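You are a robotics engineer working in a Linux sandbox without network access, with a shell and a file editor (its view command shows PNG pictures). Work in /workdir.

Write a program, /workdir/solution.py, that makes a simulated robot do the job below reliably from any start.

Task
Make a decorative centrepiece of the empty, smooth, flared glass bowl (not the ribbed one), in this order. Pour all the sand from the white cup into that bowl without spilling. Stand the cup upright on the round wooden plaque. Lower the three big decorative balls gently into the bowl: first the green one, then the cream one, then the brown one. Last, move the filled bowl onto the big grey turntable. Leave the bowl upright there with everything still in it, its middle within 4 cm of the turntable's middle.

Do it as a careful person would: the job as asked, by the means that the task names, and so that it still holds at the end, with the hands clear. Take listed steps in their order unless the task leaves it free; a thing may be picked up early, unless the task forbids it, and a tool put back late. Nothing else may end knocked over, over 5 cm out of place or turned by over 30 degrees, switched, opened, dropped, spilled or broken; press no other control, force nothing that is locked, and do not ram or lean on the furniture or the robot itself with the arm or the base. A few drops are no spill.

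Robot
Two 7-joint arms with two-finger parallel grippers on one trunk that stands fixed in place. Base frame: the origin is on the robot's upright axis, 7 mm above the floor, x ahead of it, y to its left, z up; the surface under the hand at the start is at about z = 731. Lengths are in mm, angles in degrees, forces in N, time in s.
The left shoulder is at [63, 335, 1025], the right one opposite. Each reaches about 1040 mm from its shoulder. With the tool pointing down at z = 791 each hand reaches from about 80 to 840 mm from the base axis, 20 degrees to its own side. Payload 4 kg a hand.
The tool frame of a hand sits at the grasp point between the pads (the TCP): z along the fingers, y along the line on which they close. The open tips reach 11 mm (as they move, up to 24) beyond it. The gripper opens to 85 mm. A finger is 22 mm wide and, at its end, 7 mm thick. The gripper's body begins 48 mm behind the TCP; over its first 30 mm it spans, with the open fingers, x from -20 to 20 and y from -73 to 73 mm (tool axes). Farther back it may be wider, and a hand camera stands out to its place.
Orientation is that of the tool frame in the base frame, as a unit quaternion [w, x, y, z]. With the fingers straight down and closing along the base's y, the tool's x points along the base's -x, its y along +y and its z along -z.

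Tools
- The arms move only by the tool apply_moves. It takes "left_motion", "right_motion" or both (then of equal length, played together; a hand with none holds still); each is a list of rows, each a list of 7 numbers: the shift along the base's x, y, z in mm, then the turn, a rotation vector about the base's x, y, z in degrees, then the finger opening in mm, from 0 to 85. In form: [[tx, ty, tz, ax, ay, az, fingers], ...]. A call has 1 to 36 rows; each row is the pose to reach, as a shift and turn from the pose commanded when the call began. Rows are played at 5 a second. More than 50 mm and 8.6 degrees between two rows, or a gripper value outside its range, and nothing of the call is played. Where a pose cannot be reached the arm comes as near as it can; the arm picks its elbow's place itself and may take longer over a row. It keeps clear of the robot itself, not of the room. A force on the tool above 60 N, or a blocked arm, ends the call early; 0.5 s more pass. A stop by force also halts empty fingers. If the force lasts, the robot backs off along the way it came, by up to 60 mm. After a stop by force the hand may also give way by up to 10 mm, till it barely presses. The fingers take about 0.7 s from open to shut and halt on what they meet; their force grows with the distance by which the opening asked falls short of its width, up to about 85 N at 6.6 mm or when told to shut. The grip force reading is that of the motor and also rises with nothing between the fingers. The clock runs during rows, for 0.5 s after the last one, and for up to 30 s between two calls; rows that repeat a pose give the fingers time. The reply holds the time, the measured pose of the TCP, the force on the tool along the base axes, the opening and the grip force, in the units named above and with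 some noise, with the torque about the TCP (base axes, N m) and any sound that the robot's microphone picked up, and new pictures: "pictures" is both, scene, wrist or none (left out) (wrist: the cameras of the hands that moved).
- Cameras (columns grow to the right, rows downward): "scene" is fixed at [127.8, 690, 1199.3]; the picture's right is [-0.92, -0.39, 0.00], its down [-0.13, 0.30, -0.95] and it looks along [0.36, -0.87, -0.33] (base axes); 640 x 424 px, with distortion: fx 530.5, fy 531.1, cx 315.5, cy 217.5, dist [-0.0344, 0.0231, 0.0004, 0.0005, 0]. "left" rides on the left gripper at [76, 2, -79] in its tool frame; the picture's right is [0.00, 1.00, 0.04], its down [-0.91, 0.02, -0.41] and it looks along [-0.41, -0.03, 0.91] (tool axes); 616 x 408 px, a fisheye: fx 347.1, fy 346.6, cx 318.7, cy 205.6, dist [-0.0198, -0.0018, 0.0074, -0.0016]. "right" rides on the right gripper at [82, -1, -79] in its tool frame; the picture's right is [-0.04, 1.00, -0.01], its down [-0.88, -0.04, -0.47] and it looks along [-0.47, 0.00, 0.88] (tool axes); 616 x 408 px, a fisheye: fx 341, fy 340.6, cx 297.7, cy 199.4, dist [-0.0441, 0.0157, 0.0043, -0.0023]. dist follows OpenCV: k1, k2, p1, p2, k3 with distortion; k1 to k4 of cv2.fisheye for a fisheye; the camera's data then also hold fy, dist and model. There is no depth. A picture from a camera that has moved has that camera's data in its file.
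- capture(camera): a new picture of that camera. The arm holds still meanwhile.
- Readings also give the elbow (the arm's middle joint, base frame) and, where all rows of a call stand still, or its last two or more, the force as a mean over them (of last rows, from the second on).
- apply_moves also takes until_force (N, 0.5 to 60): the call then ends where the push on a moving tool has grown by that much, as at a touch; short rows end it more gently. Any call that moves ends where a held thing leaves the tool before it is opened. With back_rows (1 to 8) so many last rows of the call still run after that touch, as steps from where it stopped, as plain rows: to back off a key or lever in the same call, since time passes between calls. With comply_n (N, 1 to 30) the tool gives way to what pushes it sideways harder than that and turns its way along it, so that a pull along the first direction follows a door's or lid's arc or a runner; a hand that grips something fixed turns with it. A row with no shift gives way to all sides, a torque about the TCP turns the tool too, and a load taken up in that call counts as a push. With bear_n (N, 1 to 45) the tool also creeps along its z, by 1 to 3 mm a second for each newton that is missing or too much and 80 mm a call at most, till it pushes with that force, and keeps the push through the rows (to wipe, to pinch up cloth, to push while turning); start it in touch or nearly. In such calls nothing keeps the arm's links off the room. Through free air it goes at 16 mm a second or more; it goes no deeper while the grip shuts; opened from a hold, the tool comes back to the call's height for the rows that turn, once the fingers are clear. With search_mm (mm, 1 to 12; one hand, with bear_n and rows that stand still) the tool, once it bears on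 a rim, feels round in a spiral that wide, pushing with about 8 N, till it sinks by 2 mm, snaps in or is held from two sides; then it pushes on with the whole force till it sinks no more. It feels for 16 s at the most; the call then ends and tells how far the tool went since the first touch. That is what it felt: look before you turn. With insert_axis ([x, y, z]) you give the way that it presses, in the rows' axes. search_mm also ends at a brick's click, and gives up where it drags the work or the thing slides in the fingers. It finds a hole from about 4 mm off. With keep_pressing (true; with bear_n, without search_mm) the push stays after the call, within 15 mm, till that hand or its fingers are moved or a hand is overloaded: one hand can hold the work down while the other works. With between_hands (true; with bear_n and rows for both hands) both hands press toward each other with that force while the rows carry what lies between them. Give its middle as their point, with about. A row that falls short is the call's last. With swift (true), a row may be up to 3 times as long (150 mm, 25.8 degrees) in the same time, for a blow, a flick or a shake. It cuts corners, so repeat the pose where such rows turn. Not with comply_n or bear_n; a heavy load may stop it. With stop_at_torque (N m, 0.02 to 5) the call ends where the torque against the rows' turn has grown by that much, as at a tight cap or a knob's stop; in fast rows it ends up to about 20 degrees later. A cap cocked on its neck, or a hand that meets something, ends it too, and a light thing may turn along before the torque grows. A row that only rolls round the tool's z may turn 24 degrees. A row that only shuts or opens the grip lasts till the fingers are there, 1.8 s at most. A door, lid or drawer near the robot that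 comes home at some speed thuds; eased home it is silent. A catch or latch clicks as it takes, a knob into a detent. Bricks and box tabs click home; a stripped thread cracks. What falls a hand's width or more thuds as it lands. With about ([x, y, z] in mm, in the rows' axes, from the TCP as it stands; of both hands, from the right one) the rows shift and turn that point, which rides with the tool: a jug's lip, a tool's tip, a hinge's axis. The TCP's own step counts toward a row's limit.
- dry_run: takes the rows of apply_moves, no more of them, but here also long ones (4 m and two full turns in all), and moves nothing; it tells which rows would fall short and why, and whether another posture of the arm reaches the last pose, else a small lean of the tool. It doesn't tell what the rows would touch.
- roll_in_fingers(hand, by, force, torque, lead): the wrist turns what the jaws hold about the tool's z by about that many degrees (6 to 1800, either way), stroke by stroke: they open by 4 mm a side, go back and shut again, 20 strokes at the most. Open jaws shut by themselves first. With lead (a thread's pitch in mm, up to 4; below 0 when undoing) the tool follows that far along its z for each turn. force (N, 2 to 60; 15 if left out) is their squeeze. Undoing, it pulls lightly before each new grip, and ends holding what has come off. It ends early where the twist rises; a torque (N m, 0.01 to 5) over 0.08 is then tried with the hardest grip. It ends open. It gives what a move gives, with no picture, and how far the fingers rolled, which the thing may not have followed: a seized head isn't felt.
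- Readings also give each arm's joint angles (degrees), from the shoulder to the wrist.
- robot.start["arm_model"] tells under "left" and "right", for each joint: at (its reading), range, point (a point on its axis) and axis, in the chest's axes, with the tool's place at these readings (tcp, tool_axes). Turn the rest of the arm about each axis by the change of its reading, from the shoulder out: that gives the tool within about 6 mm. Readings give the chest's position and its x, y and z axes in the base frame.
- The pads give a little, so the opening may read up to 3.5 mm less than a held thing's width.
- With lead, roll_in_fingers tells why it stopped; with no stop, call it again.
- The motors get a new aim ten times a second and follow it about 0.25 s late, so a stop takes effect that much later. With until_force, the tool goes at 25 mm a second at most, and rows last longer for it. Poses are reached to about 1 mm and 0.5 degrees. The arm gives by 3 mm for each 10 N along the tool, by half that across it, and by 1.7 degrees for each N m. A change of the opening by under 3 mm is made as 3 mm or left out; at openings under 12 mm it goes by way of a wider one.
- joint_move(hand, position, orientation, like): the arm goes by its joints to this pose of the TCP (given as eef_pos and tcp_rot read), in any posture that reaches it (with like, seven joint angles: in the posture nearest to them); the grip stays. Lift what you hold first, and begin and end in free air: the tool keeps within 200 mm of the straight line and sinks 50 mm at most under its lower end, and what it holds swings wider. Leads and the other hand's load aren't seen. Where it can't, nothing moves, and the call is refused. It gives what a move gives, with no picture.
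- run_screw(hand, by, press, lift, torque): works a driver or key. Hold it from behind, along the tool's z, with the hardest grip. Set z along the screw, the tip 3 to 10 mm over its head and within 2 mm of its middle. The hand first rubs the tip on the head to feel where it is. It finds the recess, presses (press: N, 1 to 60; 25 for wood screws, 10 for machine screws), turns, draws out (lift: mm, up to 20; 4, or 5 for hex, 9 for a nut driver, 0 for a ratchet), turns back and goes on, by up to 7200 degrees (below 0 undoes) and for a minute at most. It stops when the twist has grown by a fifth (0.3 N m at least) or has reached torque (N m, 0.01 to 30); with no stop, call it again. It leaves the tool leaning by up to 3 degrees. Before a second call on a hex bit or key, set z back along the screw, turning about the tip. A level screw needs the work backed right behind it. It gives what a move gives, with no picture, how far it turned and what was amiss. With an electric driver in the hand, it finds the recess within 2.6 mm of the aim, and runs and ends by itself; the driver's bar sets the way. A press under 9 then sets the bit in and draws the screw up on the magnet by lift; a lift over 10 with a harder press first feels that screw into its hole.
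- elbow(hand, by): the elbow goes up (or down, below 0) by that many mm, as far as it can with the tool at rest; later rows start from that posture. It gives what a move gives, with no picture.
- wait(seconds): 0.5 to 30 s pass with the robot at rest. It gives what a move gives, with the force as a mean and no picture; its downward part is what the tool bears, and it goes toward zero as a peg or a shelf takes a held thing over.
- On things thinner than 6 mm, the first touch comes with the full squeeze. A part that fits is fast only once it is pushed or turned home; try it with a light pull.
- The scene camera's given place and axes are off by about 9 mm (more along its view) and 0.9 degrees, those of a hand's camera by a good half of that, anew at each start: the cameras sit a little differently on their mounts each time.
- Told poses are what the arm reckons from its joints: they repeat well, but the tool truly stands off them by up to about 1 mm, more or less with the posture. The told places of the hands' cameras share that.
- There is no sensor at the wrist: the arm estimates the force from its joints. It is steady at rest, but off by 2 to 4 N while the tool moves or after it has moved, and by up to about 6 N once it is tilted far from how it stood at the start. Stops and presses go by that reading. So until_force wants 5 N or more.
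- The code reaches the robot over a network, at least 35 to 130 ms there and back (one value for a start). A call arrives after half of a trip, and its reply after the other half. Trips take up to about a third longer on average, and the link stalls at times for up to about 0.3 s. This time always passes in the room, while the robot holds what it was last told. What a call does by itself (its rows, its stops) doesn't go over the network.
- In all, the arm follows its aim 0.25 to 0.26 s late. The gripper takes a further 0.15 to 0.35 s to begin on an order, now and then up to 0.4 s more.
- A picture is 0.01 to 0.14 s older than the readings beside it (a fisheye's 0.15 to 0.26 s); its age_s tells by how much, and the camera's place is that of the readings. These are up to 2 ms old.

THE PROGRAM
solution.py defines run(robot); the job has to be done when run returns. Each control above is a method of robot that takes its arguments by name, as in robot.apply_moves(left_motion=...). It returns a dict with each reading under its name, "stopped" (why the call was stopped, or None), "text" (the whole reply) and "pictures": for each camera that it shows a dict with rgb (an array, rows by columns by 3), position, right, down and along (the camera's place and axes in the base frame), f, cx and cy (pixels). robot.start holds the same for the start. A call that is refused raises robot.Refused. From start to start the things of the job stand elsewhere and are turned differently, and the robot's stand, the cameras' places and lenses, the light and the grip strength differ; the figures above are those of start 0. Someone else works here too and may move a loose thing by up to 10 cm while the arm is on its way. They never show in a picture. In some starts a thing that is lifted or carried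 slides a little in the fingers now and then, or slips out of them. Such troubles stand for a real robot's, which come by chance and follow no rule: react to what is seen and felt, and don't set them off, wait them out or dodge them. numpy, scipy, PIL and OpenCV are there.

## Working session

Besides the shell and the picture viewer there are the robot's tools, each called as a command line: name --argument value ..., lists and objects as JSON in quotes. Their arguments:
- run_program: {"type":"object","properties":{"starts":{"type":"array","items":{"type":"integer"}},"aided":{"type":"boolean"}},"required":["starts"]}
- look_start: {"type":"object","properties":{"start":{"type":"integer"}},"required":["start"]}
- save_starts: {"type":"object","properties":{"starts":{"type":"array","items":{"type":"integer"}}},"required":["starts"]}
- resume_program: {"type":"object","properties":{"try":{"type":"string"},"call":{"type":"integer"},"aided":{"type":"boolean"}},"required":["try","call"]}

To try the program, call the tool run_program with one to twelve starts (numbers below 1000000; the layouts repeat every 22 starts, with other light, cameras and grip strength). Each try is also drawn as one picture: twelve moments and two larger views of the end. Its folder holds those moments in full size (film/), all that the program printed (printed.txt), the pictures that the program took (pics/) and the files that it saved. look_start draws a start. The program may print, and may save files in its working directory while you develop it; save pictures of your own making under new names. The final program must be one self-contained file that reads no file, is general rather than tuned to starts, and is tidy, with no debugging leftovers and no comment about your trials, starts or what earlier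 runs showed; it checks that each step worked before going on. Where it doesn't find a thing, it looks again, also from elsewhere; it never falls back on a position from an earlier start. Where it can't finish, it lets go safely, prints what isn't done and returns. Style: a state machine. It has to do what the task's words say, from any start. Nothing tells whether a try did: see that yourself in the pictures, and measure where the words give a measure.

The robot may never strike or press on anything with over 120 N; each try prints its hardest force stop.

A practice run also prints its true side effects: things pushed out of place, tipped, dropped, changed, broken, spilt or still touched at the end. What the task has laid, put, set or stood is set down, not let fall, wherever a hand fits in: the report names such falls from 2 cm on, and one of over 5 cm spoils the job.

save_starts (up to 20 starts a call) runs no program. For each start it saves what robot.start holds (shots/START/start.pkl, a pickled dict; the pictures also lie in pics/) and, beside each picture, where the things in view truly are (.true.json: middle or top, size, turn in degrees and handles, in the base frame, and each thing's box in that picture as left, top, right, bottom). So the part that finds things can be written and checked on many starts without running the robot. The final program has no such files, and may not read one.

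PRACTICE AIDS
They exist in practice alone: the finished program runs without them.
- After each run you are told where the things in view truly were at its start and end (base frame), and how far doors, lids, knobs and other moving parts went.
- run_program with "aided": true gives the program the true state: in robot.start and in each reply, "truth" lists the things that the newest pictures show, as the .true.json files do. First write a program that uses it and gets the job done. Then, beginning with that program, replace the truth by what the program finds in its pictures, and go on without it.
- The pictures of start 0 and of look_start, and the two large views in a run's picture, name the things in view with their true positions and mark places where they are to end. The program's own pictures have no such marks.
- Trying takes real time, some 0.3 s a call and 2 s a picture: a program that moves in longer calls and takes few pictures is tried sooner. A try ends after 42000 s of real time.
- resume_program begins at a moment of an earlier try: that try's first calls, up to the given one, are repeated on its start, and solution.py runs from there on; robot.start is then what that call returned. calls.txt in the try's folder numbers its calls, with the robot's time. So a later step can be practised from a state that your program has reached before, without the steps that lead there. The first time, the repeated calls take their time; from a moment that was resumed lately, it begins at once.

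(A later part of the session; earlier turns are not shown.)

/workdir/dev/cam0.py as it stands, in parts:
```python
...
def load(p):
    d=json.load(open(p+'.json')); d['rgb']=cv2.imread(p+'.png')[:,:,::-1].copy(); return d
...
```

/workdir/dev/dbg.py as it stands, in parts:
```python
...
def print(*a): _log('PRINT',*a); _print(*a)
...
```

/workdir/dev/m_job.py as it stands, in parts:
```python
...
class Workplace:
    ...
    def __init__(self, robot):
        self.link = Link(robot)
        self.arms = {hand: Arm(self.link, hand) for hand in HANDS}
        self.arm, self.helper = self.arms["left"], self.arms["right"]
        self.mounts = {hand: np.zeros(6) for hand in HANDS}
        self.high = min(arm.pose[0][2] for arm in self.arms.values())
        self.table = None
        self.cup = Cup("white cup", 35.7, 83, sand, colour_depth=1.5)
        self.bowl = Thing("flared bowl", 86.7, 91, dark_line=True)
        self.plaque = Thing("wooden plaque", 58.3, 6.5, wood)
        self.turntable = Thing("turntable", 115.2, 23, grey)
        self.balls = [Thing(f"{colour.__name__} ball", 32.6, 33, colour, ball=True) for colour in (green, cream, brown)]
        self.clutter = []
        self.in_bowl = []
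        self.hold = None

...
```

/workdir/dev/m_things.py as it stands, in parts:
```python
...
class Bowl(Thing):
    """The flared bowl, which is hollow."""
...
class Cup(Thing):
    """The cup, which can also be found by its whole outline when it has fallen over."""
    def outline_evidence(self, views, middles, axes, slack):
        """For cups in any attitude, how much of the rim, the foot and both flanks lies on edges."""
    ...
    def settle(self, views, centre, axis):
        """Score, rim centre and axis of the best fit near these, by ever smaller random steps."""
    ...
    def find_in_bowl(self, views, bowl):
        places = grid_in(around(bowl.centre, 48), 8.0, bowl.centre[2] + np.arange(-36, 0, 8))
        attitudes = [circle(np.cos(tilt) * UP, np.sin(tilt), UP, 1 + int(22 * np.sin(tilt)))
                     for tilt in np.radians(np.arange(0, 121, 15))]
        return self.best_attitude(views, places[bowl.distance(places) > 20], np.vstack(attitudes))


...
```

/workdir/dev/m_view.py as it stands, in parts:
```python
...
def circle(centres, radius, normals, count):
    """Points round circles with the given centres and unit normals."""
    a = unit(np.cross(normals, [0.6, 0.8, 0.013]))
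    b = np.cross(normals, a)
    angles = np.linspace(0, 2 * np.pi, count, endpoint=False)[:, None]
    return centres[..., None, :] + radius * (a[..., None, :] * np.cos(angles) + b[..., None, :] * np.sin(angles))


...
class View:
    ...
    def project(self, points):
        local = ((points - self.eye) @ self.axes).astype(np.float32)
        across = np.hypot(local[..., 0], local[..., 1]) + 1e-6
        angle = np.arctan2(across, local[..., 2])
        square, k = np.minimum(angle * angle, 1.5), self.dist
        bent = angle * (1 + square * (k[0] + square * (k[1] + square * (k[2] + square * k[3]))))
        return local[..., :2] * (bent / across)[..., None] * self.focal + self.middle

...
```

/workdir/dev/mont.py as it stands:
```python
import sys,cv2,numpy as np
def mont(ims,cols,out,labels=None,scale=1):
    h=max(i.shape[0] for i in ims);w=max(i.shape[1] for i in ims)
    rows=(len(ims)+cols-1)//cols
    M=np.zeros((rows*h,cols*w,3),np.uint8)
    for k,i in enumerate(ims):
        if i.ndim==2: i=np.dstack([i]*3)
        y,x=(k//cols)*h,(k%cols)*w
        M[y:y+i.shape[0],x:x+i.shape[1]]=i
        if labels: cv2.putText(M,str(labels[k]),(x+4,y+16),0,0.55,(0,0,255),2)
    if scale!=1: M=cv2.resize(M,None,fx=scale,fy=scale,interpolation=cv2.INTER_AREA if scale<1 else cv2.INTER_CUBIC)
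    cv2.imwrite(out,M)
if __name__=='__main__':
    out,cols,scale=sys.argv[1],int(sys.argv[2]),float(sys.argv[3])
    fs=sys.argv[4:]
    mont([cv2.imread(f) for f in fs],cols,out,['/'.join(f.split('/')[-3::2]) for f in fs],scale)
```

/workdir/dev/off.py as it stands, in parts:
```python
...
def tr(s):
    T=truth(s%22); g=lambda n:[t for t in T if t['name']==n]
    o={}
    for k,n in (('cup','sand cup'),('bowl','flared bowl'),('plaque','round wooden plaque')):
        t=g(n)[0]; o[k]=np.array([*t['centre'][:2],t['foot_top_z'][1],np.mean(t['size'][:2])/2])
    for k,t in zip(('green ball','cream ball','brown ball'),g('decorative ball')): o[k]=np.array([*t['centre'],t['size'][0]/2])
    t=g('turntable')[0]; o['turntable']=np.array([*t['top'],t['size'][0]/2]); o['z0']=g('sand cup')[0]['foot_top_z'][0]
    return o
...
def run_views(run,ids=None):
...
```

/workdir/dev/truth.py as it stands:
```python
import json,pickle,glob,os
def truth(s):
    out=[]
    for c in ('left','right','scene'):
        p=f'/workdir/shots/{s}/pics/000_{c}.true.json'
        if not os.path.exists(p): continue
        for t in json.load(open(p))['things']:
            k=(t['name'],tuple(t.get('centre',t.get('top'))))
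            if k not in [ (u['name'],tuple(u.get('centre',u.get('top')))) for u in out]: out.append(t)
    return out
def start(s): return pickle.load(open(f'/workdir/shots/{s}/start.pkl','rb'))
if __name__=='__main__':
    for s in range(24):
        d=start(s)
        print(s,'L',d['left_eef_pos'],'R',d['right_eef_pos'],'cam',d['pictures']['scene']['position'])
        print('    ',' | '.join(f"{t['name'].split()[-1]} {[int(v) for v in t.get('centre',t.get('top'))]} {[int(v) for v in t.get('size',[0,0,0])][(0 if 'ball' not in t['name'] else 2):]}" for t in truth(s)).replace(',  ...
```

```bash
cd /workdir/dev && cat m_motion.py m_view.py; cat build.sh t9.py dbg.py
```

```text
"""Make a centrepiece: pour the sand into the flared bowl, stand the cup on the plaque, lower the
green, cream and brown balls into the bowl, and move the bowl onto the turntable.

The hand cameras calibrate themselves in a survey, and every thing is found by fitting its round
outline. The left arm does the work; the right one watches what a held cup hides. Each motion is
rehearsed on a model of the arm first. The job runs as a state machine (see Job).
"""
import contextlib
import copy
import itertools
from collections import Counter, namedtuple
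from enum import Enum, auto

import cv2
import numpy as np
from scipy.optimize import least_squares
from scipy.spatial.distance import cdist
from scipy.spatial.transform import Rotation

HANDS = ("left", "right")
UP = np.array([0.0, 0.0, 1.0])
OPEN = 85.0


class Trouble(Exception):
    """A step did not work as planned."""


# ---------------------------------------------------------------- geometry

def norm(v):
    return np.linalg.norm(v, axis=-1)


def unit(v):
    return v / np.maximum(norm(v), 1e-9)[..., None]


def turn(axis, degrees):
    """Rotation matrix for a turn about a unit axis."""
    return cv2.Rodrigues(np.radians(degrees) * np.asarray(axis, float))[0]


def rotvec(rot):
    """Rotation vector of a rotation matrix, in degrees."""
    return Rotation.from_matrix(rot).as_rotvec(degrees=True)


def heading(degrees):
    """Level unit vector(s) at an azimuth."""
    a = np.radians(degrees)
    return np.stack([np.cos(a), np.sin(a), np.zeros_like(a)], -1)


def azimuth(v):
    return np.degrees(np.arctan2(v[..., 1], v[..., 0]))


def wrap(degrees):
    return (degrees + 180.0) % 360.0 - 180.0


def at_height(p, z):
    return np.array([p[0], p[1], z], float)


def tool_axes(az, lean, roll=0.0):
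    """Fingers leaning from straight down toward azimuth az; at roll 0 the camera is on that side."""
    return turn(UP, az) @ turn([0, 1, 0], -lean) @ np.diag([1.0, -1.0, -1.0]) @ turn(UP, roll)


def resample(poses, step, angle):
    """Rows along a chain of poses that start and end softly, at most step mm and angle degrees apart."""
    turns = [rotvec(b[1] @ a[1].T) for a, b in zip(poses, poses[1:])]
    spans = [max(norm(b[0] - a[0]) / step, norm(w) / angle, 1e-6) for a, b, w in zip(poses, poses[1:], turns)]
    marks = np.r_[0.0, np.cumsum(spans)]
    count = 1
    while True:
        pace = np.minimum(1.0, np.minimum(np.arange(1, count + 1), np.arange(count, 0, -1)) / 3.0)
        if pace.sum() >= marks[-1]:
            break
        count += 1
    rows = []
    for s in np.cumsum(pace) * marks[-1] / pace.sum():
        i = min(np.searchsorted(marks, s) - 1, len(spans) - 1)
        u = (s - marks[i]) / spans[i]
        rows.append((poses[i][0] + u * (poses[i + 1][0] - poses[i][0]), turn(turns[i], u) @ poses[i][1]))
    return rows


# ---------------------------------------------------------------- arms

def tip_reach(opening):
    """How far the finger tips stand beyond the TCP."""
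    return 24.0 - 13.0 * (opening / OPEN) ** 2.5


def hand_spheres(opening):
    """The hand as spheres (x, y, z, radius) in the tool frame."""
    half, tip = opening / 2, tip_reach(opening)
    side = [(x, half + 3.5, tip - 4, 4.5) for x in (-7, 0, 7)] + [(x, half + 6, tip - 16, 7) for x in (-5, 5)]
    side += [(0, half + 11, tip - 33, 13), (0, half + 16, tip - 55, 18), (0, 25 + 0.6 * half, -70, 22),
             (55, 25, -155, 27)]
    middle = [(0, 0, -88, 40), (0, 0, -130, 46), (85, 0, -92, 30), (55, 0, -112, 20), (-48, 0, -122, 27)]
    return np.vstack([side, np.array(side) * [1, -1, 1, 1], middle])


def carried(spheres, pose):
    """Spheres of the tool frame in the base frame."""
    return np.c_[pose[0] + spheres[:, :3] @ pose[1].T, spheres[:, 3]]


def shifted(pose, up=0.0, back=0.0):
    """The pose raised, and drawn back along the fingers."""
    return pose[0] + up * UP - back * pose[1][:, 2], pose[1]


class Kinematics:
    """Joint model of one arm; angles in degrees."""

    def __init__(self, start, hand):
        model = start["arm_model"][hand]
        origin, axes = np.array(start["chest position"]), np.array(start["chest axes"])
        self.zero = np.array(model["at"])
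        self.low, self.high = np.array(model["range"]).T
        self.points = np.array(model["point"]) @ axes + origin
        self.axes = unit(np.array(model["axis"]) @ axes)
        self.tcp = np.array(model["tcp"]) @ axes + origin
        self.tool = (np.array(model["tool_axes"]) @ axes).T
        self.shoulder = at_height(self.points[0], self.points[1][2])

    def forward(self, q):
        """TCP, tool axes, and the points and axes of the joints."""
        rot, shift, points, axes = np.eye(3), np.zeros(3), [], []
        for point, axis, angle in zip(self.points, self.axes, q - self.zero):
            points.append(rot @ point + shift)
            axes.append(rot @ axis)
            rot = rot @ turn(axis, angle)
            shift = points[-1] - rot @ point
        return rot @ self.tcp + shift, rot @ self.tool, np.array(points), np.array(axes)

    def track(self, q, pose, free=np.ones(7), rounds=6):
        """Least joint change from q that reaches the pose, and by how many mm it still misses."""
        for _ in range(rounds):
            tcp, rot, points, axes = self.forward(q)
            error = np.r_[pose[0] - tcp, 300 * np.radians(rotvec(pose[1] @ rot.T))]
            if norm(error) < 0.3:
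                break
            jac = np.vstack([np.cross(axes, tcp - points).T, 300 * axes.T]) * free
            change = np.degrees(jac.T @ np.linalg.solve(jac @ jac.T + 30 * np.eye(6), error))
            q = np.clip(q + change / max(1.0, np.abs(change).max() / 25), self.low, self.high)
        return q, norm(error)

    def outward(self, p):
        """Azimuth of the arm's own upright plane when the TCP is at p."""
        return azimuth(np.asarray(p)[:2] - self.shoulder[:2])

    def stretch(self, p):
        return norm(p[:2] - self.shoulder[:2])

    def spheres(self, q, tool):
        """The arm's links and the given spheres of its tool frame, in the base frame."""
        tcp, rot, points, _ = self.forward(q)
        chain = points[1], points[3], points[5], points[6]
        links = np.vstack([np.linspace(a, b, 7)[:-1] for a, b in zip(chain, chain[1:])])
        radii = np.repeat([62, 52, 60, 48], [8, 4, 1, 5])
        return np.vstack([np.c_[links, radii], carried(tool, (tcp, rot))])

    def margin(self, q):
        return np.minimum(q - self.low, self.high - q).min()

    def wrist(self, pose):
        return pose[0] - norm(self.tcp - self.points[5]) * pose[1][:, 2]

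    def spans(self, pose):
        """Whether the arm is long enough for a pose."""
        length = norm(self.points[3] - self.points[1]) + norm(self.points[5] - self.points[3])
        return norm(self.wrist(pose) - self.shoulder) < length - 6

    def posture(self, pose, bends=(60, -60)):
        """Elbow-up joint angles for a pose with the most room to the joints' ends, or None."""
        best = None
        for bend in bends if self.spans(pose) else ():
            q = np.array([self.outward(self.wrist(pose)) * self.axes[0][2], 35, 0, 95, 0, bend, 0.0])
            x = self.forward(q)[1].T @ pose[1][:, 0]
            q[6] = np.clip(azimuth(x) * (self.axes[6] @ self.tool[:, 2]), -150, 150)
            q, miss = self.track(q, pose, free=np.array([1, 1, 0, 1, 1, 1, 1.0]), rounds=25)
            q, miss = self.track(q, pose) if miss < 40 else (q, miss)
            room = min(self.margin(q), 40) - 0.1 * abs(q[4])
            if miss < 1 and self.margin(q) > 4 and (best is None or room > best[0]):
                best = room, q
        return None if best is None else best[1]


class Arm:
    """One arm, moved by absolute poses (position, tool axes)."""

    def __init__(self, link, hand):
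        self.link, self.hand = link, hand
        self.kin = Kinematics(link.robot.start, hand)
        self.fingers = OPEN

    def read(self, name):
        return np.array(self.link.readings[f"{self.hand}_{name}"], float)

    @property
    def pose(self):
        return self.read("eef_pos"), Rotation.from_quat(np.roll(self.read("tcp_rot"), -1)).as_matrix()

    @property
    def joints(self):
        return self.read("joint angles")

    @property
    def opening(self):
        return float(np.clip(self.read("opening"), 0, OPEN))

    def planar(self, p, lean, roll=0.0):
        """The pose at p with the fingers leaning outward in the arm's own plane."""
        return np.array(p, float), tool_axes(self.kin.outward(p), lean, roll)

    def aimed(self, eye, target, roll):
        """A pose with the camera at eye, looking past the fingers at the target."""
        rot = self.planar(eye, 15, roll)[1]
        swing = Rotation.align_vectors([unit(target - eye)], [rot @ unit(np.array([-0.33, 0, 0.94]))])[0]
        rot = swing.as_matrix() @ rot
        return eye - rot @ [79, 0, -79], rot

    def rows(self, poses):
        p, rot = self.pose
        return [[*map(float, q - p), *map(float, rotvec(r @ rot.T)), self.fingers] for q, r in poses]

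    def move(self, *poses, step=45.0, angle=7.5, touch=None):
        """Go through the poses in straight lines. With touch (N), stop at that push and return True."""
        options = {"until_force": touch} if touch else {}
        rest = list(poses)
        while rest:
            path = resample([self.pose, *rest], step, angle)
            count = 22 if len(path) > 36 or (len(path) > 24 and angle > 4.5) else len(path)
            rest = path[count:]
            if rest:
                path = resample([self.pose, *path[:count]], step, angle)
            stopped = self.link.call("apply_moves", **{f"{self.hand}_motion": self.rows(path)}, **options)["stopped"]
            if stopped and touch and "as was asked" in stopped:
                return True
            self.check_arrival(path[-1], stopped)
        return False

    def is_at(self, pose, mm, degrees):
        return norm(self.pose[0] - pose[0]) < mm and norm(rotvec(self.pose[1] @ pose[1].T)) < degrees

    def check_arrival(self, pose, stopped):
        if stopped:
            raise Trouble(stopped)
        if not self.is_at(pose, 10, 5):
            raise Trouble(f"the {self.hand} hand fell short of its pose")

    def set_fingers(self, opening):
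        self.fingers = float(np.clip(opening, 0, OPEN))
        self.link.call("apply_moves", **{f"{self.hand}_motion": [[0] * 6 + [self.fingers]] * 4})

    def tighten(self, force, least):
        """Close further until the grip has that force or the motor gives all it has, but not under the least opening."""
        while self.read("gripper_force") < force and self.opening - self.fingers < 7 and self.fingers - 3 >= least:
            self.set_fingers(self.fingers - 3)

    def squeezes(self):
        """Whether something keeps the fingers from the opening that they were told."""
        return self.opening > self.fingers + 1.5

    def jump(self, pose, q, splits=3):
        """Go by the joints through free air to a pose, in the posture q; a refused way is taken in halves."""
        quat = np.roll(Rotation.from_matrix(pose[1]).as_quat(), 1)
        try:
            reply = self.link.call("joint_move", hand=self.hand, position=pose[0].tolist(),
                                   orientation=quat.tolist(), like=q.tolist())
        except Trouble:
            if not splits:
                raise
            half = (self.joints + q) / 2
            self.jump(self.kin.forward(half)[:2], half, splits - 1)
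            self.jump(pose, q, splits - 1)
        else:
            self.check_arrival(pose, reply["stopped"])


class Link:
    """The robot's calls, with the newest readings kept."""

    def __init__(self, robot):
        self.robot = robot
        self.readings = dict(robot.start)

    def call(self, name, **arguments):
        try:
            reply = getattr(self.robot, name)(**arguments)
        except self.robot.Refused as refusal:
            raise Trouble(f"{name} was refused: {refusal}") from refusal
        self.readings.update(reply)
        return reply


# ---------------------------------------------------------------- pictures

Tone = namedtuple("Tone", "light red yellow")  # logarithmic, against the white of the table


def sample(image, uv):
    """Values of an image at pixel positions of any shape; 0 outside."""
    flat = uv.reshape(-1, 2).astype(np.float32)
    grid = np.pad(flat, ((0, -len(flat) % 256), (0, 0))).reshape(-1, 256, 2)
    values = cv2.remap(image, grid, None, cv2.INTER_LINEAR)
    return values.reshape(-1, *image.shape[2:])[:len(flat)].reshape(uv.shape[:-1] + image.shape[2:])


def blur(image, sigma):
    return cv2.GaussianBlur(image, (0, 0), sigma)


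def ramp(x, low, high):
    return np.clip((x - low) / (high - low), 0, 1)


def circle(centres, radius, normals, count):
    """Points round circles with the given centres and unit normals."""
    a = unit(np.cross(normals, [0.6, 0.8, 0.013]))
    b = np.cross(normals, a)
    angles = np.linspace(0, 2 * np.pi, count, endpoint=False)[:, None]
    return centres[..., None, :] + radius * (a[..., None, :] * np.cos(angles) + b[..., None, :] * np.sin(angles))


def sphere_outline(centres, radius, eye, count):
    sight = centres - eye
    sine = np.minimum(radius / norm(sight), 0.98)[..., None]
    return circle(centres - radius * sine * unit(sight), (radius * np.sqrt(1 - sine ** 2))[..., None], unit(sight), count)


class View:
    """A picture of a hand camera. The mount holds that camera's error: shift (mm) and turn (degrees)."""

    def __init__(self, picture, hand, mount, tool_pose, opening):
        self.hand, self.mount = hand, mount
        self.rgb = np.ascontiguousarray(picture["rgb"], np.uint8)
        self.told_eye = np.array(picture["position"], float)
        self.told_axes = Rotation.from_matrix(np.array([picture[k] for k in ("right", "down", "along")]).T).as_matrix()
        self.focal = np.array([picture["f"], picture.get("fy", picture["f"])], np.float32)
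        self.middle = np.array([picture["cx"], picture["cy"]], np.float32)
        self.dist = np.array(picture["dist"], np.float32)

        soft = blur(self.rgb.astype(np.float32), 1.0)
        self.clear = np.ones(soft.shape[:2], np.float32)
        self.hide_fingers(tool_pose, opening)
        seen = soft[self.clear > 0]
        level = seen.mean(1)
        white = np.median(seen[level >= np.median(level)], axis=0)
        self.soft = soft / white
        logs = np.log((blur(soft, 1.0) + 4) / (white + 4))
        self.tones = np.dstack([logs.mean(2), logs[..., 0] - logs[..., 1], logs[..., 1] - logs[..., 2]])
        gy, gx = np.gradient(self.soft, axis=(0, 1))
        self.tensor = np.dstack([(gx * gx - gy * gy).mean(2), (2 * gx * gy).mean(2), (gx * gx + gy * gy).mean(2)])
        self.grain = max(float(np.sqrt(np.percentile(self.tensor[..., 2][soft.min(2) < 245], 30))), 0.0015)
        self.cache = {}

    def hide(self, points, border=5):
        """Leave out the part of the picture that these points span."""
        ahead = unit(points - self.eye) @ self.axes[:, 2] > 0.2
        if ahead.sum() >= 3:
            hull = cv2.convexHull(np.round(self.project(points[ahead])).astype(np.int32))
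            cv2.fillConvexPoly(self.clear, hull, 0)
            cv2.polylines(self.clear, [hull], True, 0, 2 * border)

    def hide_fingers(self, tool_pose, opening):
        half, tip = opening / 2, tip_reach(opening)
        pad = [(x, half + y, tip + z) for x in (-11, 11) for y, z in ((0, 0), (8, 0), (16, -22), (22, -42), (0, -42))]
        links = [(x, y, z) for x in (-20, 20) for y, z in
                 ((half, tip - 40), (half + 32, tip - 42), (75, -62), (20, -62), (half, -62))]
        for part in (pad, links):
            for side in (-1, 1):
                self.hide(tool_pose[0] + (np.array(part) * [1, side, 1]) @ tool_pose[1].T, border=9)

    def unmasked(self):
        """This view with no part left out."""
        view = copy.copy(self)
        view.clear = np.ones_like(self.clear)
        return view

    @property
    def eye(self):
        return self.told_eye + self.told_axes @ self.mount[:3]

    @property
    def axes(self):
        return self.told_axes @ turn(self.mount[3:], 1.0)

    def project(self, points):
        local = ((points - self.eye) @ self.axes).astype(np.float32)
        across = np.hypot(local[..., 0], local[..., 1]) + 1e-6
        angle = np.arctan2(across, local[..., 2])
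        square, k = np.minimum(angle * angle, 1.5), self.dist
        bent = angle * (1 + square * (k[0] + square * (k[1] + square * (k[2] + square * k[3]))))
        return local[..., :2] * (bent / across)[..., None] * self.focal + self.middle

    def sight_lines(self, uv):
        """Unit rays in the camera's own axes."""
        flat = (uv - self.middle) / self.focal
        bent, k = norm(flat) + 1e-9, self.dist
        angle = bent
        for _ in range(8):
            square = np.minimum(angle * angle, 1.5)
            angle = bent / (1 + square * (k[0] + square * (k[1] + square * (k[2] + square * k[3]))))
        return np.c_[flat * (np.sin(angle) / bent)[:, None], np.cos(angle)].astype(float)

    def on_edge(self, uv, along, sigma):
        """Up to 1 where an edge runs along that direction within about sigma pixels; below 0 where one crosses it."""
        sigma = 1.5 ** round(np.log(max(sigma, 0.7)) / np.log(1.5))
        if sigma not in self.cache:
            tensor = blur(self.tensor, sigma)
            self.cache = {sigma: tensor[..., :2] / (tensor[..., 2:] + 2 * self.grain ** 2)}
        field, along = sample(self.cache[sigma], uv), unit(along)
        return field[..., 0] * (along[..., 1] ** 2 - along[..., 0] ** 2) - field[..., 1] * 2 * along.prod(-1)

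    def tone(self, uv):
        return Tone(*np.moveaxis(sample(self.tones, uv), -1, 0))


def match_features(views):
    """Rays to the same spot from two views each: (view indices, rays in the cameras' own axes)."""
    sift = cv2.SIFT_create(900, contrastThreshold=0.012, enable_precise_upscale=True)
    features = []
    for view in views:
        mask = cv2.erode(view.clear.astype(np.uint8), np.ones((15, 15), np.uint8))
        points, codes = sift.detectAndCompute(cv2.cvtColor(view.rgb, cv2.COLOR_RGB2GRAY), mask)
        features.append((view.sight_lines(cv2.KeyPoint_convert(points)), np.sqrt(codes)) if len(points) > 8 else None)
    pairs, rays = [], []
    for i, first in enumerate(features):
        for j, second in enumerate(features[:i]):
            if first is None or second is None or norm(views[i].eye - views[j].eye) < 40:
                continue
            for best, rival in cv2.BFMatcher().knnMatch(first[1], second[1], k=2):
                if best.distance < 0.85 * rival.distance:
                    pairs.append((i, j))
                    rays.append((first[0][best.queryIdx], second[0][best.trainIdx]))
    return np.array(pairs, int).reshape(-1, 2), np.array(rays).reshape(-1, 2, 3)


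def calibrate(views, mounts):
    """Find how the cameras truly sit, so that rays to the same spots meet. Returns those spots."""
    pairs, rays = match_features(views)

    def meet():
        eyes, axes = np.array([v.eye for v in views])[pairs], np.array([v.axes for v in views])[pairs]
        a, b = np.einsum("nkij,nkj->kni", axes, rays)
        base, cross = eyes[:, 1] - eyes[:, 0], np.cross(a, b)
        depths = [np.sum(np.cross(base, r) * cross, 1) / (norm(cross) ** 2 + 1e-9) for r in (b, a)]
        pixels = 345 * np.sum(base * cross, 1) / np.hypot(norm(np.cross(base, a)), norm(np.cross(base, b)))
        return pixels, np.minimum(*depths), eyes[:, 0] + depths[0][:, None] * a

    def residuals(x):
        mounts["left"][:], mounts["right"][:] = x[:6], x[6:]
        pixels = meet()[0] / 0.5
        return np.r_[np.sign(pixels) * np.sqrt(np.log1p(pixels ** 2)), x / np.tile([6, 6, 11, 0.45, 0.45, 0.45], 2)]

    x = np.zeros(12)
    for limit in (14.0, 4.0, 1.5):
        pixels, depth, _ = meet()
        good = (np.abs(pixels) < limit) & (depth > 120) & (depth < 2500)
        pairs, rays = pairs[good], rays[good]
        x = least_squares(residuals, x, x_scale=np.tile([8, 8, 8, 1, 1, 1], 2), max_nfev=40).x
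        residuals(x)
    return meet()[2]
#!/bin/bash
# usage: build.sh [final] ; concatenates the modules into solution.py (with dev logging unless final)
cd /workdir/dev
if [ "$1" = final ]; then cat m_motion.py m_view.py m_things.py m_job.py > ../solution.py
else cat m_motion.py m_view.py m_things.py m_job.py dbg.py $1 > ../solution.py; fi
python3 -c "exec(open('/workdir/solution.py').read())" && wc -l ../solution.py
from off import *
V=list(run_views('019_start16',(18,19,20)).values()); T=tr(16)
c=Cup('c',35.2,83); b=Bowl('b',86.7,91); b.centre=T['bowl'][:3]
t=time.time(); r=c.find_in_bowl(V,b); print(r[0],r[1]-r[2]*41.5,np.degrees(np.arccos(r[2][2])),time.time()-t)
for run,ids in (('013_start14',None),):
  pass


# ======== DEV ONLY
import pickle as _pk, traceback as _tb, time as _time
np.set_printoptions(precision=1,suppress=True,linewidth=200)
_LOG=[]; _J=[]; _VIEWS=[]; _N=[0]; _TR={}
def _log(*a): _LOG.append(f"[{_N[0]} {_J[0].link.readings['clock']:.0f}s] "+' '.join(str(x) for x in a))
_print=print
def print(*a): _log('PRINT',*a); _print(*a)
def _truth(th):
    T=_J[0].link.readings.get('truth') or []
    n={'white cup':'sand cup','flared bowl':'flared bowl','wooden plaque':'round wooden plaque','turntable':'turntable','spray can':'black spray paint can','ribbed bowl':'ribbed bowl'}.get(th.name,'decorative ball')
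    out=[]
    for t in T:
        if t['name']==n:
            c=np.array(t.get('centre',t.get('top')),float)
            if not th.ball and 'foot_top_z' in t and 'plaque' not in n: c[2]=t['foot_top_z'][1]
            out.append((c,t.get('tilt')))
    return out
def _err(th,c):
    o=_truth(th)
    if not o: return ''
    t,tilt=min(o,key=lambda t:norm(t[0]-c)); return f'err {c-t}'+('' if th.ball or not tilt else f' truetilt {tilt}')
def _wrap(cls,name,after):
    f=getattr(cls,name)
    def g(self,*a,**k):
        r=f(self,*a,**k); after(self,r,*a,**k); return r
    setattr(cls,name,g)
def _call(self,r,name,**k):
    _N[0]+=1
    extra=[l for l in r['text'].split('\n') if not l.startswith(('left','right','chest','clock','taken','stops so far'))]
    if extra: _log('  !',name,['touch' if 'as was asked' in e else e.split('; the commanded')[0][:200] for e in extra],_J[0].arm.read('eef_pos'),_J[0].arm.read('ft_force'),_J[0].arm.read('opening'))
    _watch(r,name)
_ALL=[]; _HELD=[None,None]
def _watch(r,name):
    T=r.get('truth') or []; j=_J[0]
    _ALL.append(dict(n=_N[0],name=name,**{k:v for k,v in r.items() if k not in ('pictures','arm_model')}))
    p,R=j.arm.pose; held=None; N={'white cup':'sand cup','flared bowl':'flared bowl'}
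    if j.hold:
        o=[t for t in T if t['name']==N.get(j.hold.thing.name,'decorative ball')]
        if o:
            held=min(o,key=lambda t:norm(t['centre']-p)); rel=R.T@(held['centre']-p)
            if _HELD[0] is not j.hold.taken_at: _HELD[:]=j.hold.taken_at,rel
            if norm(rel-_HELD[1])>(3 if j.arm.squeezes() else 12): _log('TRUE slid',j.hold.thing.name,name,rel-_HELD[1],'tilt',held.get('tilt'),'op',j.arm.read('opening'),j.arm.read('gripper_force')); _HELD[1]=rel
    for t in T:
        if t['name'] not in ('sand cup','flared bowl','decorative ball','round wooden plaque','turntable','ribbed bowl','black spray paint can'): continue
        c=np.array(t.get('centre',t.get('top')),float); L=_TR.setdefault(t['name'],[])
        if not L or min(norm(c-x) for x in L)>6 or t is held:
            inb='ball' in t['name'] and any(norm(c[:2]-b['centre'][:2])<70 for b in T if b['name']=='flared bowl')
            if L and (_N[0]>30 or 'ball' not in t['name'] or len(L)>2) and t is not held and not inb: _log('TRUE moved',t['name'],name,c,'by',round(min(norm(c-x) for x in L)),'tcp',p.round())
            if 'ball' not in t['name']: L.clear()
            L.append(c)
_wrap(Link,'call',_call)
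_vi=View.__init__
def _vinit(self,picture,hand,mount,pose,opening):
    _vi(self,picture,hand,mount,pose,opening); self.id=len(_VIEWS); _VIEWS.append((self,{k:v for k,v in picture.items() if k!='rgb'},hand,pose,float(opening),_N[0]))
    if len(_VIEWS)>14:
        v=_VIEWS[-15]; _VIEWS[-15]=(np.packbits(v[0].clear>0),)+v[1:]
View.__init__=_vinit
_wrap(Thing,'find',lambda s,r,views,*a,**k:_log('   find',s.name,'v',[v.id for v in views],' '.join(f'{f.score:.2f}@{norm(f.centre-r[0].centre):.0f}' for f in r),r[0].centre,f'r {r[0].radius:.1f}',_err(s,r[0].centre)))
_wrap(Workplace,'sight',lambda s,r,th,views,**k:_log('  sight',th.name,'NONE' if r is None else f'{r.score:.2f} moved {norm(r.centre-th.centre):.1f} {_err(th,r.centre)}'))
_wrap(Thing,'fit_held',lambda s,r,v,po,c,ax:_log('  held',s.name,'v',[x.id for x in v],f'{r[0]:.2f} d',r[1]-c,'' if s.ball else f'tilt {np.degrees(np.arccos(min((po[1]@r[2])[2],1))):.1f}',_err(s,po[0]+po[1]@r[1]),'op',_J[0].arm.read('opening'),_J[0].arm.read('gripper_force')))
_ss=sand_share
def sand_share(v,*a):
    r=_ss(v,*a); _log('  sand v',v.id,f'{r:.3f}'); return r
_wrap(Cup,'best_attitude',lambda s,r,views,*a:_log('   dropped v',[v.id for v in views],f'{r[0]:.2f}',r[1]-r[2]*s.height/2,r[2]*57,_err(s,r[1]-r[2]*s.height/2)))
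_wrap(Job,'pick_up',lambda s,r,th,**k:_log('  closed',th.name,f'{s.grip_for(th)[0]:.1f}',s.arm.fingers,s.arm.read('opening'),s.arm.read('gripper_force'),'q',s.arm.joints))
_wrap(Workplace,'lower',lambda s,r,pose,*a,**k:_log('  lowered',s.arm.pose[0]-pose[0],'F',s.arm.read('ft_force'),'q',s.arm.joints,'rel bowl',s.arm.pose[0]+s.arm.pose[1]@s.hold.centre-at_height(s.bowl.centre,s.table)))
_wrap(Workplace,'sight_in_bowl',lambda s,r,b,v,o:_log('  inbowl',b.name,r,b.centre-s.bowl.centre+s.bowl.height*UP,_err(b,b.centre)))
_wrap(Workplace,'measure',lambda s,r:_log('  table',f'{s.table:.1f}',s.mounts,[(t.name,t.centre,_err(t,t.centre)) for t in s.clutter]))
_bp=best_plan
def best_plan(o,r,what,**k):
    t=_time.time(); p,tr=_bp(o,r,what,**k); _log('  plan',what,f'margin {tr.margin:.0f} clear {tr.clearance:.0f} qend',tr.postures[-1].round(),f'{_time.time()-t:.1f}s'); return p,tr
def _state(n):
    f=getattr(Job,n)
    def g(self): _log('STATE',n); return f(self)
    setattr(Job,n,g)
for _s in State:
    if _s is not State.DONE: _state(_s.name.lower())
def run(robot):
    j=Job(robot); _J.append(j); t=_time.time()
    try: j.run()
    except Exception: _log(_tb.format_exc()); _print(_tb.format_exc()[-600:])
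    _log('real',round(_time.time()-t),'cpu',round(_time.process_time()),'MB',__import__('resource').getrusage(0).ru_maxrss//1024)
    open('log.txt','w').write('\n'.join(_LOG)+'\n')
    _pk.dump(dict(replies=_ALL,mounts=j.mounts,views=[((np.packbits(v[0].clear>0) if isinstance(v[0],View) else v[0]),)+v[1:] for v in _VIEWS]),open('views.pkl','wb'))
```

```bash
cd /workdir/dev && sed -i 's/self.bowl = Thing("flared bowl"/self.bowl = Bowl("flared bowl"/' m_job.py && ./build.sh && cat off.py vw.py fake.py fake2.py mkhook.py hook.py ed.py; python3 vw.py 3 1.0 019_start16 18 19 20
```

```text
1918 ../solution.py
import sys,glob,json,time,os
sys.path.insert(0,'/workdir/dev')
from truth import truth,start
from mont import mont
for m in ('m_motion','m_view','m_things'):
    f=f'/workdir/dev/{m}.py'
    if os.path.exists(f): exec(compile(open(f).read(),f,'exec'))
np.set_printoptions(precision=1,suppress=True,linewidth=200)
def loadpic(p):
    d=json.load(open(p[:-4]+'.json')); d['rgb']=cv2.imread(p)[:,:,::-1].copy(); return d
def camR(p): return np.array([p[k] for k in ('right','down','along')]).T
def survey_views(s,run='007'):
    st=start(s); mounts={h:np.zeros(6) for h in HANDS}; V=[]
    for f in sorted(glob.glob(f'/workdir/runs/{run}_start{s}/pics/*.png')):
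        h=f[:-4].split('_')[-1]
        if h=='scene': continue
        p0=st['pictures'][h]; p=p0 if '/000_' in f else loadpic(f)
        M=camR(p)@camR(p0).T; R0=Rotation.from_quat(np.roll(st[h+'_tcp_rot'],-1)).as_matrix()
        V.append(View(p,h,mounts[h],(np.array(p['position'])+M@(np.array(st[h+'_eef_pos'])-p0['position']),M@R0),85))
    return V,mounts
def tr(s):
    T=truth(s%22); g=lambda n:[t for t in T if t['name']==n]
    o={}
    for k,n in (('cup','sand cup'),('bowl','flared bowl'),('plaque','round wooden plaque')):
        t=g(n)[0]; o[k]=np.array([*t['centre'][:2],t['foot_top_z'][1],np.mean(t['size'][:2])/2])
    for k,t in zip(('green ball','cream ball','brown ball'),g('decorative ball')): o[k]=np.array([*t['centre'],t['size'][0]/2])
    t=g('turntable')[0]; o['turntable']=np.array([*t['top'],t['size'][0]/2]); o['z0']=g('sand cup')[0]['foot_top_z'][0]
    return o
SS=[0,1,2,3,4,8,9,13,15,17,20,21]
import pickle
def run_views(run,ids=None):
    d=pickle.load(open(f'/workdir/runs/{run}/views.pkl','rb'))
    fs=[f for f in sorted(glob.glob(f'/workdir/runs/{run}/pics/*.png')) if '/000_' not in f]
    V={}
    for i,(m,pic,hand,pose,op,n) in enumerate(d['views']):
        if ids is not None and i not in ids: continue
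        pic=dict(pic); pic['rgb']=cv2.imread(fs[i])[:,:,::-1].copy()
        v=View(pic,hand,d['mounts'][hand],pose,op); v.own=v.clear.copy()
        v.clear=np.unpackbits(m)[:v.clear.size].reshape(v.clear.shape).astype(np.float32); v.id=i; v.pose=pose; v.op=op; v.file=fs[i]; V[i]=v
    return V
import sys,glob,cv2
sys.path.insert(0,'/workdir/dev')
from mont import mont
cols,scale=int(sys.argv[1]),float(sys.argv[2]); ims=[];L=[]
for a in sys.argv[3:]:
    if '_' in a: run=a; fs=[f for f in sorted(glob.glob(f'/workdir/runs/{run}/pics/*.png')) if '/000_' not in f]
    else: ims.append(cv2.imread(fs[int(a)])); L.append(run.replace('_start','/')+' v'+a)
mont(ims,cols,'/workdir/v/a.png',L,scale)
from off import *
f='/workdir/dev/m_job.py'; exec(compile(open(f).read(),f,'exec'))
CANS={0:(820,172),1:(925,145),2:(758,-181),3:(855,300),4:(870,210),8:(855,140),9:(910,95),13:(840,270),15:(875,200),17:(865,95),20:(770,-100),21:(810,145)}
if os.path.exists('/workdir/dev/cans.json'): CANS.update({int(k):v for k,v in json.load(open('/workdir/dev/cans.json')).items()})
class Fake:
    class Refused(Exception): pass
    def __init__(s,n):
        s.start=start(n); s.r={k:v for k,v in s.start.items() if k!='pictures'}; s.kin={h:Kinematics(s.start,h) for h in HANDS}; s.n=0; s.width=None; s.minmargin=99
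        for h in HANDS: s.setq(h,np.array(s.r[h+'_joint angles']))
    def setq(s,h,q):
        p,R=s.kin[h].forward(q)[:2]; s.r[h+'_eef_pos']=p; s.r[h+'_tcp_rot']=np.roll(Rotation.from_matrix(R).as_quat(),1); s.r[h+'_joint angles']=q
        s.minmargin=min(s.minmargin,s.kin[h].margin(q))
    def reply(s,stopped=None): s.n+=1; return dict(s.r,stopped=stopped,text='')
    def wait(s,**k): return s.reply()
    def joint_move(s,hand,position,orientation,like): s.setq(hand,np.array(like)); return s.reply()
    def apply_moves(s,until_force=None,**k):
        for key,rows in k.items():
            h=key.split('_')[0]; q=s.r[h+'_joint angles']; p,R=s.kin[h].forward(q)[:2]; last=np.zeros(7)
            assert len(rows)<=36
            for r in np.array(rows,float):
                assert norm(r[:3]-last[:3])<=50 and norm(rotvec(turn(r[3:6],1)@turn(last[3:6],1).T))<=8.6; last=r
                q,_=s.kin[h].track(q,(p+r[:3],turn(r[3:6],1)@R)); s.setq(h,q)
            w=s.width or 0
            s.r[h+'_opening']=max(r[6],w); s.r[h+'_gripper_force']=30*(r[6]<w)
        return s.reply()
class J(Job):
    def __init__(s,n,jitter=0,seed=0):
        super().__init__(Fake(n)); s.n=n; s.jitter=jitter; s.rng=np.random.default_rng(seed); s.looks=0
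    def measure(s):
        s.survey_views(); T=tr(s.n); dz=truth(s.n)[0]; 
        s.table=T['z0']; sc=T['green ball'][3]/33
        for t,k in zip([s.cup,s.bowl,s.plaque,s.turntable,*s.balls],['cup','bowl','plaque','turntable','green ball','cream ball','brown ball']):
            t.rescale(sc); t.centre=at_height(T[k],s.table+t.height)
        can=Thing('spray can',36,222); can.rescale(sc); can.centre=at_height(CANS.get(s.n%22,T['bowl'][:2]+[118,88]),s.table+can.height)
        rb=Thing('ribbed',104.5,85); rb.rescale(sc); rb.centre=at_height(T['bowl'][:2]+np.array([-6,206])*sc,s.table+rb.height)
        s.clutter=[can,rb]
        if s.jitter:
            t=s.rng.choice([s.cup,s.bowl,s.plaque,*s.balls]); c=t.centre
            for _ in range(200):
                t.centre=c+heading(s.rng.uniform(0,360))*s.rng.uniform(0.5,1)*s.jitter
                if all(norm(t.centre[:2]-o.centre[:2])>t.radius+o.radius+12 for o in s.things([t])): break
            else: t.centre=c
            LOG.append(f'moved {t.name} {(t.centre-c)[:2].round()}')
    def look(s,arm,**k): s.looks+=1
    def follow(s,*a,**k): return 0
    def notice(s,*a,**k): return False
    def check_hold(s): s.looks+=2; return []
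    def find_again(s,*a): raise Trouble('x')
    def check_bowl(s,v,*new):
        for b in new: s.sight_in_bowl(b,v)
        s.in_bowl+=new
    def sight_in_bowl(s,b,v):
        if not s.in_bowl and b is s.balls[0] and not hasattr(s,'rolled'):
            s.rolled=1; b.centre=s.bowl.centre+heading(s.rng.uniform(0,360))*17-44*s.bowl.scale*UP
        return True
    def sand_shares(s): return 0,1
    def pick_up(s,t,**k): s.link.robot.width=s.grip_for(t)[0]-1; super().pick_up(t,**k)
    def watch(s,t,p):
        super().watch(t,p); d=s.helper.pose[0]+s.helper.pose[1]@[79,0,-79]-t.centre
        if norm(d)>380: LOG.append(f'W{t.name[:4]}{norm(d):.0f}')
    def let_go(s,*a,**k): s.link.robot.width=None; super().let_go(*a,**k)
    def recover(s): return State.DONE
LOG=[]
_bp=best_plan
def best_plan(o,r,what,**k):
    t=time.time(); p,t_=_bp(o,r,what,**k); m=f'{"".join(w[0] for w in what.replace("the ","").split()[:3])}:{t_.margin:.0f}/{t_.clearance:.0f}'
    if not LOG or LOG[-1]!=m: LOG.append(m)
    return p,t_
_p=print
def print(*a): LOG.append(' '.join(map(str,a)).replace('The centrepiece is done; the bowl stands 0 mm from the turntable\'s middle.','OK'))
if __name__=='__main__':
    jit=float(sys.argv[1]); ss=eval(sys.argv[2]); seed=int(sys.argv[3]) if len(sys.argv)>3 else 0
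    for n in ss:
        LOG.clear(); t=time.time(); j=J(n,jit,n+100*seed); j.run()
        if len(sys.argv)<=4 or 'OK' not in LOG or j.link.robot.minmargin<3: _p(n,*LOG,f'| mm {j.link.robot.minmargin:.0f} calls {j.link.robot.n} looks {j.looks} {time.time()-t:.0f}s',flush=True)
import sys; sys.argv=sys.argv[:1]+sys.argv[1:]
src=open('/workdir/dev/fake.py').read().split("if __name__")[0]; exec(src)
class K(J):
    def stand_cup(s):
        if not hasattr(s,'did'):
            s.did=1; az,route,trial=s.plan_cup_stand(); s.watch(s.plaque,trial.postures); s.arm.move(*route); s.hold=None; s.link.robot.width=None
            s.arm.set_fingers(OPEN); s.park(s.helper); c=s.cup
            while True:
                u=s.rng.uniform(0,1)**2; mid=s.plaque.centre*(1-u)+u*np.array([600,0,0])+heading(s.rng.uniform(0,360))*s.rng.uniform(0,100)
                if all(norm(mid[:2]-o.centre[:2])>55+o.radius for o in s.things([c,s.plaque])) and mid[0]>330: break
            if s.rng.uniform()<0.8: c.axis=unit(heading(s.rng.uniform(0,360))+0.08*UP); c.centre=at_height(mid,s.table+0.9*c.radius)+c.axis*c.height/2
            else: c.centre=at_height(mid,s.table+c.height)
            LOG.clear(); LOG.append(f'cup {mid[:2].round()} az {azimuth(c.axis):.0f} up {c.upright}')
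            s.close_looks(at_height(c.centre,s.table+45),sides=(-60,0,60),rise=300)
            return State.GRIP_CUP
        r=super().stand_cup(); LOG.append(s.arm.hand); LOG.append('OK'); return State.DONE
for seed in eval(sys.argv[1]):
  for n in range(22):
    LOG.clear(); j=K(n,0,n+100*seed); j.run()
    if 'OK' not in LOG or len(sys.argv)>2: _p(n,*LOG,f'mm {j.link.robot.minmargin:.0f}',flush=True)
# mkhook.py run 'python code run after restoring' : dev hook that restores the survey's knowledge for resume_program
from off import *
RUN=run=sys.argv[1]; s=int(run.split('start')[1]); d=pickle.load(open(f'/workdir/runs/{run}/views.pkl','rb'))
f='/workdir/dev/m_job.py'; exec(compile(open(f).read(),f,'exec'))
st=start(s)
class R: start=st
j=Job(R); V=list(run_views(RUN,range(9)).values())
for v in V: v.mount=j.mounts[v.hand]
j.survey_views=lambda:V; j.measure()
K=dict(table=float(j.table),high=float(j.high),mounts={h:m.tolist() for h,m in j.mounts.items()},things=[(t.name,t.centre.tolist(),float(t.radius),float(t.height)) for t in j.things()],
  extra=json.loads(json.dumps({k:st[k] for k in ('arm_model','chest position','chest axes')},default=lambda a:a.tolist())))
open('/workdir/dev/hook.py','w').write(f'''
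_K={K!r}
_ji=Job.__init__
def _init(self,robot):
    for k,v in _K['extra'].items(): robot.start.setdefault(k,v)
    _ji(self,robot)
Job.__init__=_init
def _survey(self):
    self.table,self.high=_K['table'],_K['high']
    for h in HANDS: self.mounts[h][:]=_K['mounts'][h]
    own={{t.name:t for t in (self.cup,self.bowl,self.plaque,self.turntable,*self.balls)}}
    for n,c,r,h in _K['things']:
        t=own.get(n)
        if t is None: t=Thing(n,r,h); self.clutter.append(t)
        t.centre,t.radius,t.height=np.array(c),r,h
    self.surveyed=True
    {sys.argv[2]}
Job.survey=_survey
''')

_K={'table': 805.4118362320022, 'high': 1177.1, 'mounts': {'left': [0.3270957077628538, -8.651750767388329, -1.5268975462322125, 0.32839302284411015, -0.36034552155358246, 0.02062022474725639], 'right': [5.976261728049466, 1.7386459861874544, 6.684428567164337, -0.241028382455131, 0.40882150693568436, 0.15130790338641972]}, 'things': [('white cup', [288.98787560552466, 542.9921270005677, 896.4128033957754], 37.6542533786212, 91.00096716377323), ('flared bowl', [722.8189230866884, 152.0651124896728, 905.1457320844614], 93.45085389480212, 99.73389585245923), ('wooden plaque', [430.6308524416669, -295.8442075265642, 811.1420639319973], 64.37378516830333, 5.730227699995112), ('turntable', [747.1434600636454, -197.53899742383408, 829.9781281200939], 125.26586644967227, 24.566291888091655), ('green ball', [537.600113413193, 231.94706196617315, 841.8694423994975], 35.470311966054666, 36.45760616749533), ('cream ball', [415.09606957265913, 80.27455804414134, 841.708583715321], 35.58487532780811, 36.29674748331877), ('brown ball', [556.1259947451334, -143.45162006820507, 840.7542095763321], 35.45936476380895, 35.34237334432987), ('spray can', [840.0, 295.0, 1046.9208582263232], 39.163625188268256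, 241.5090219943209), ('ribbed bowl', [697.3594220009586, 373.7859747542182, 897.7082750147036], 112.29622252508034, 92.46967058341116)], 'extra': {'arm_model': {'left': {'at': [-9.74, 4.98, -26.19, 74.35, 1.96, 101.39, 164.03], 'range': [[-175.0, 175.0], [-126.0, 126.0], [-175.0, 175.0], [2.0, 145.0], [-175.0, 175.0], [-117.0, 117.0], [-175.0, 175.0]], 'point': [[60.0, 330.0, -128.4], [59.1, 335.3, 0.0], [76.0, 344.7, 209.6], [92.2, 341.6, 419.4], [287.0, 279.4, 460.0], [386.9, 250.7, 480.6], [386.0, 250.0, 313.1]], 'axis': [[0.0, 0.0, -1.0], [-0.1692, 0.9856, 0.0], [0.0855, 0.0147, 0.9962], [0.2815, 0.9588, -0.0383], [0.9434, -0.2692, 0.1937], [0.2753, 0.9614, -0.0047], [-0.005, -0.0034, -1.0]], 'slides': [False, False, False, False, False, False, False], 'tcp': [385.3, 249.5, 171.1], 'tool_axes': [[-1.0, 0.0002, 0.005], [0.0002, 1.0, -0.0034], [-0.005, -0.0034, -1.0]]}, 'right': {'at': [37.11, 9.71, -0.18, 71.68, 0.04, 98.68, 142.68], 'range': [[-175.0, 175.0], [-126.0, 126.0], [-175.0, 175.0], [2.0, 145.0], [-175.0, 175.0], [-117.0, 117.0], [-175.0, 175.0]], 'point': [[60.0, -330.0, -128.4], [63.2, -334.3, 0.0], [95.4, -318.0, 207.4], [119.8, -291.5, 414.7], [279.9, -161.6, 446.0], [363.2, -98.0, 461.8], [362.9, -98.0, 294.4]], 'axis': [[0.0, 0.0, 1.0], [-0.6033, 0.7975, 0.0], [-0.1345, -0.1017, -0.9857], [-0.6057, 0.7957, 0.0005], [-0.7868, -0.5988, -0.1498], [-0.6056, 0.7957, -0.0001], [0.0009, 0.0008, 1.0]], 'slides': [False, False, False, False, False, False, False], 'tcp': [362.8, -98.2, 152.3], 'tool_axes': [[-1.0, 0.0008, 0.0009], [0.0008, 1.0, -0.0008], [-0.0009, -0.0008, -1.0]]}}, 'chest position': [0.2, -0.1, 1024.8], 'chest axes': [[1.0, -0.0002, 0.0], [0.0002, 1.0, 0.0], [0.0, 0.0, 1.0]]}}
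_ji=Job.__init__
def _init(self,robot):
    for k,v in _K['extra'].items(): robot.start.setdefault(k,v)
    _ji(self,robot)
Job.__init__=_init
def _survey(self):
    self.table,self.high=_K['table'],_K['high']
    for h in HANDS: self.mounts[h][:]=_K['mounts'][h]
    own={t.name:t for t in (self.cup,self.bowl,self.plaque,self.turntable,*self.balls)}
    for n,c,r,h in _K['things']:
        t=own.get(n)
        if t is None: t=Thing(n,r,h); self.clutter.append(t)
        t.centre,t.radius,t.height=np.array(c),r,h
    self.surveyed=True
    self.poured=True; self.cup.colour,self.cup.colour_depth=sand_or_grey,0; self.arm.fingers=self.arm.opening; self.hold=Hold(self.cup,np.array([22,0,-8.]),UP,self.arm.pose); return State.RECOVER
Job.survey=_survey
class F:
    def __init__(s,n): s.n='/workdir/dev/'+n+'.py'; s.s=open(s.n).read()
    def rep(s,a,b):
        assert a in s.s,a
        s.s=s.s.replace(a,b); s.save()
    def between(s,a,b,new):
        i=s.s.index(a); j=s.s.index(b,i); s.s=s.s[:i]+new+s.s[j:]; s.save()
    def save(s): open(s.n,'w').write(s.s)
J,T,M,V,D=map(F,('m_job','m_things','m_motion','m_view','dbg'))
```

View /workdir/v/a.png

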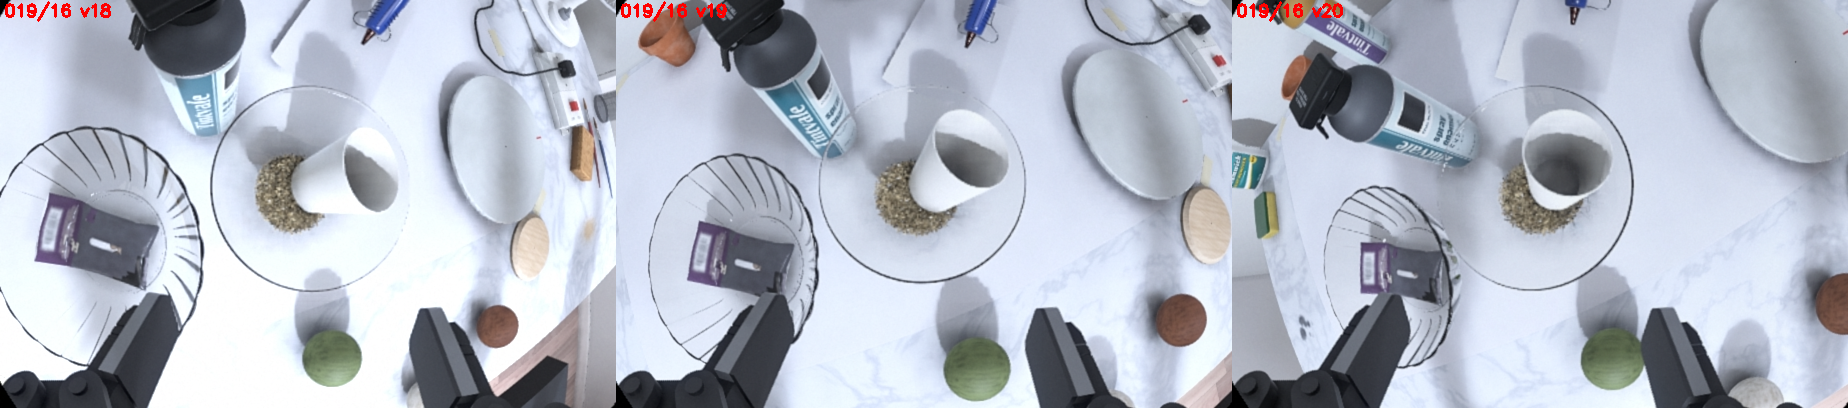

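```bash
cd /workdir/dev && cat > t9.py <<'E'
from off import *
V=list(run_views('019_start16',(18,19,20)).values()); T=tr(16)
d=pickle.load(open('/workdir/runs/019_start16/views.pkl','rb'))
n=d['views'][18][5]
for r in d['replies']:
    if r['n']==n:
        for t in r['truth']:
            if t['name'] in('sand cup','flared bowl'): print(t)
c=Cup('c',35.2,83); b=Bowl('b',86.7,91); b.centre=T['bowl'][:3]; print(T['cup'],T['bowl'],T['z0'])
ax=np.array([0,-np.sin(np.radians(24)),np.cos(np.radians(24))]); m=np.array([699,21,809.])
print(c.outline_evidence(V,m[None],ax[None],3.0)*100)
r0=c.settle(V,m+ax*41.5,ax); print(r0[0],r0[1]-r0[2]*41.5,r0[2]*100)
t=time.time(); r=c.find_in_bowl(V,b); print(r[0],r[1]-r[2]*41.5,r[2]*100,time.time()-t)
ims=[]
for v in V:
    im=v.rgb[:,:,::-1].copy()
    for rr,col in ((r0,(0,200,0)),(r,(0,0,255))):
        for cc,rad in ((rr[1],c.radius),(rr[1]-rr[2]*c.height,.8*c.radius)):
            for p in v.project(circle(cc,rad,rr[2],40)): cv2.circle(im,(int(p[0]),int(p[1])),1,col,-1)
    ims.append(im)
mont(ims,3,'/workdir/v/a.png',['']*3,1)
E
python3 t9.py
```

```text
{'name': 'sand cup', 'centre': [699.0, 21.0, 809.0], 'size': [74.0, 72.0, 83.0], 'yaw': 33.0, 'tilt': 24, 'foot_top_z': [751.0, 868.0]}
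{'name': 'flared bowl', 'centre': [697.0, 50.0, 789.0], 'size': [174.0, 174.0, 91.0], 'yaw': -90.0, 'tilt': 0, 'foot_top_z': [744.0, 835.0]}
[463.  268.  826.   36.5] [697.  50. 835.  87.] 744.0
[36.7]
0.52927643 [697.   21.2 806.8] [  1.7 -40.1  91.6]
0.49771503 [694.6  43.1 807. ] [ -3.2  68.1 -73.1] 2.1360740661621094
```

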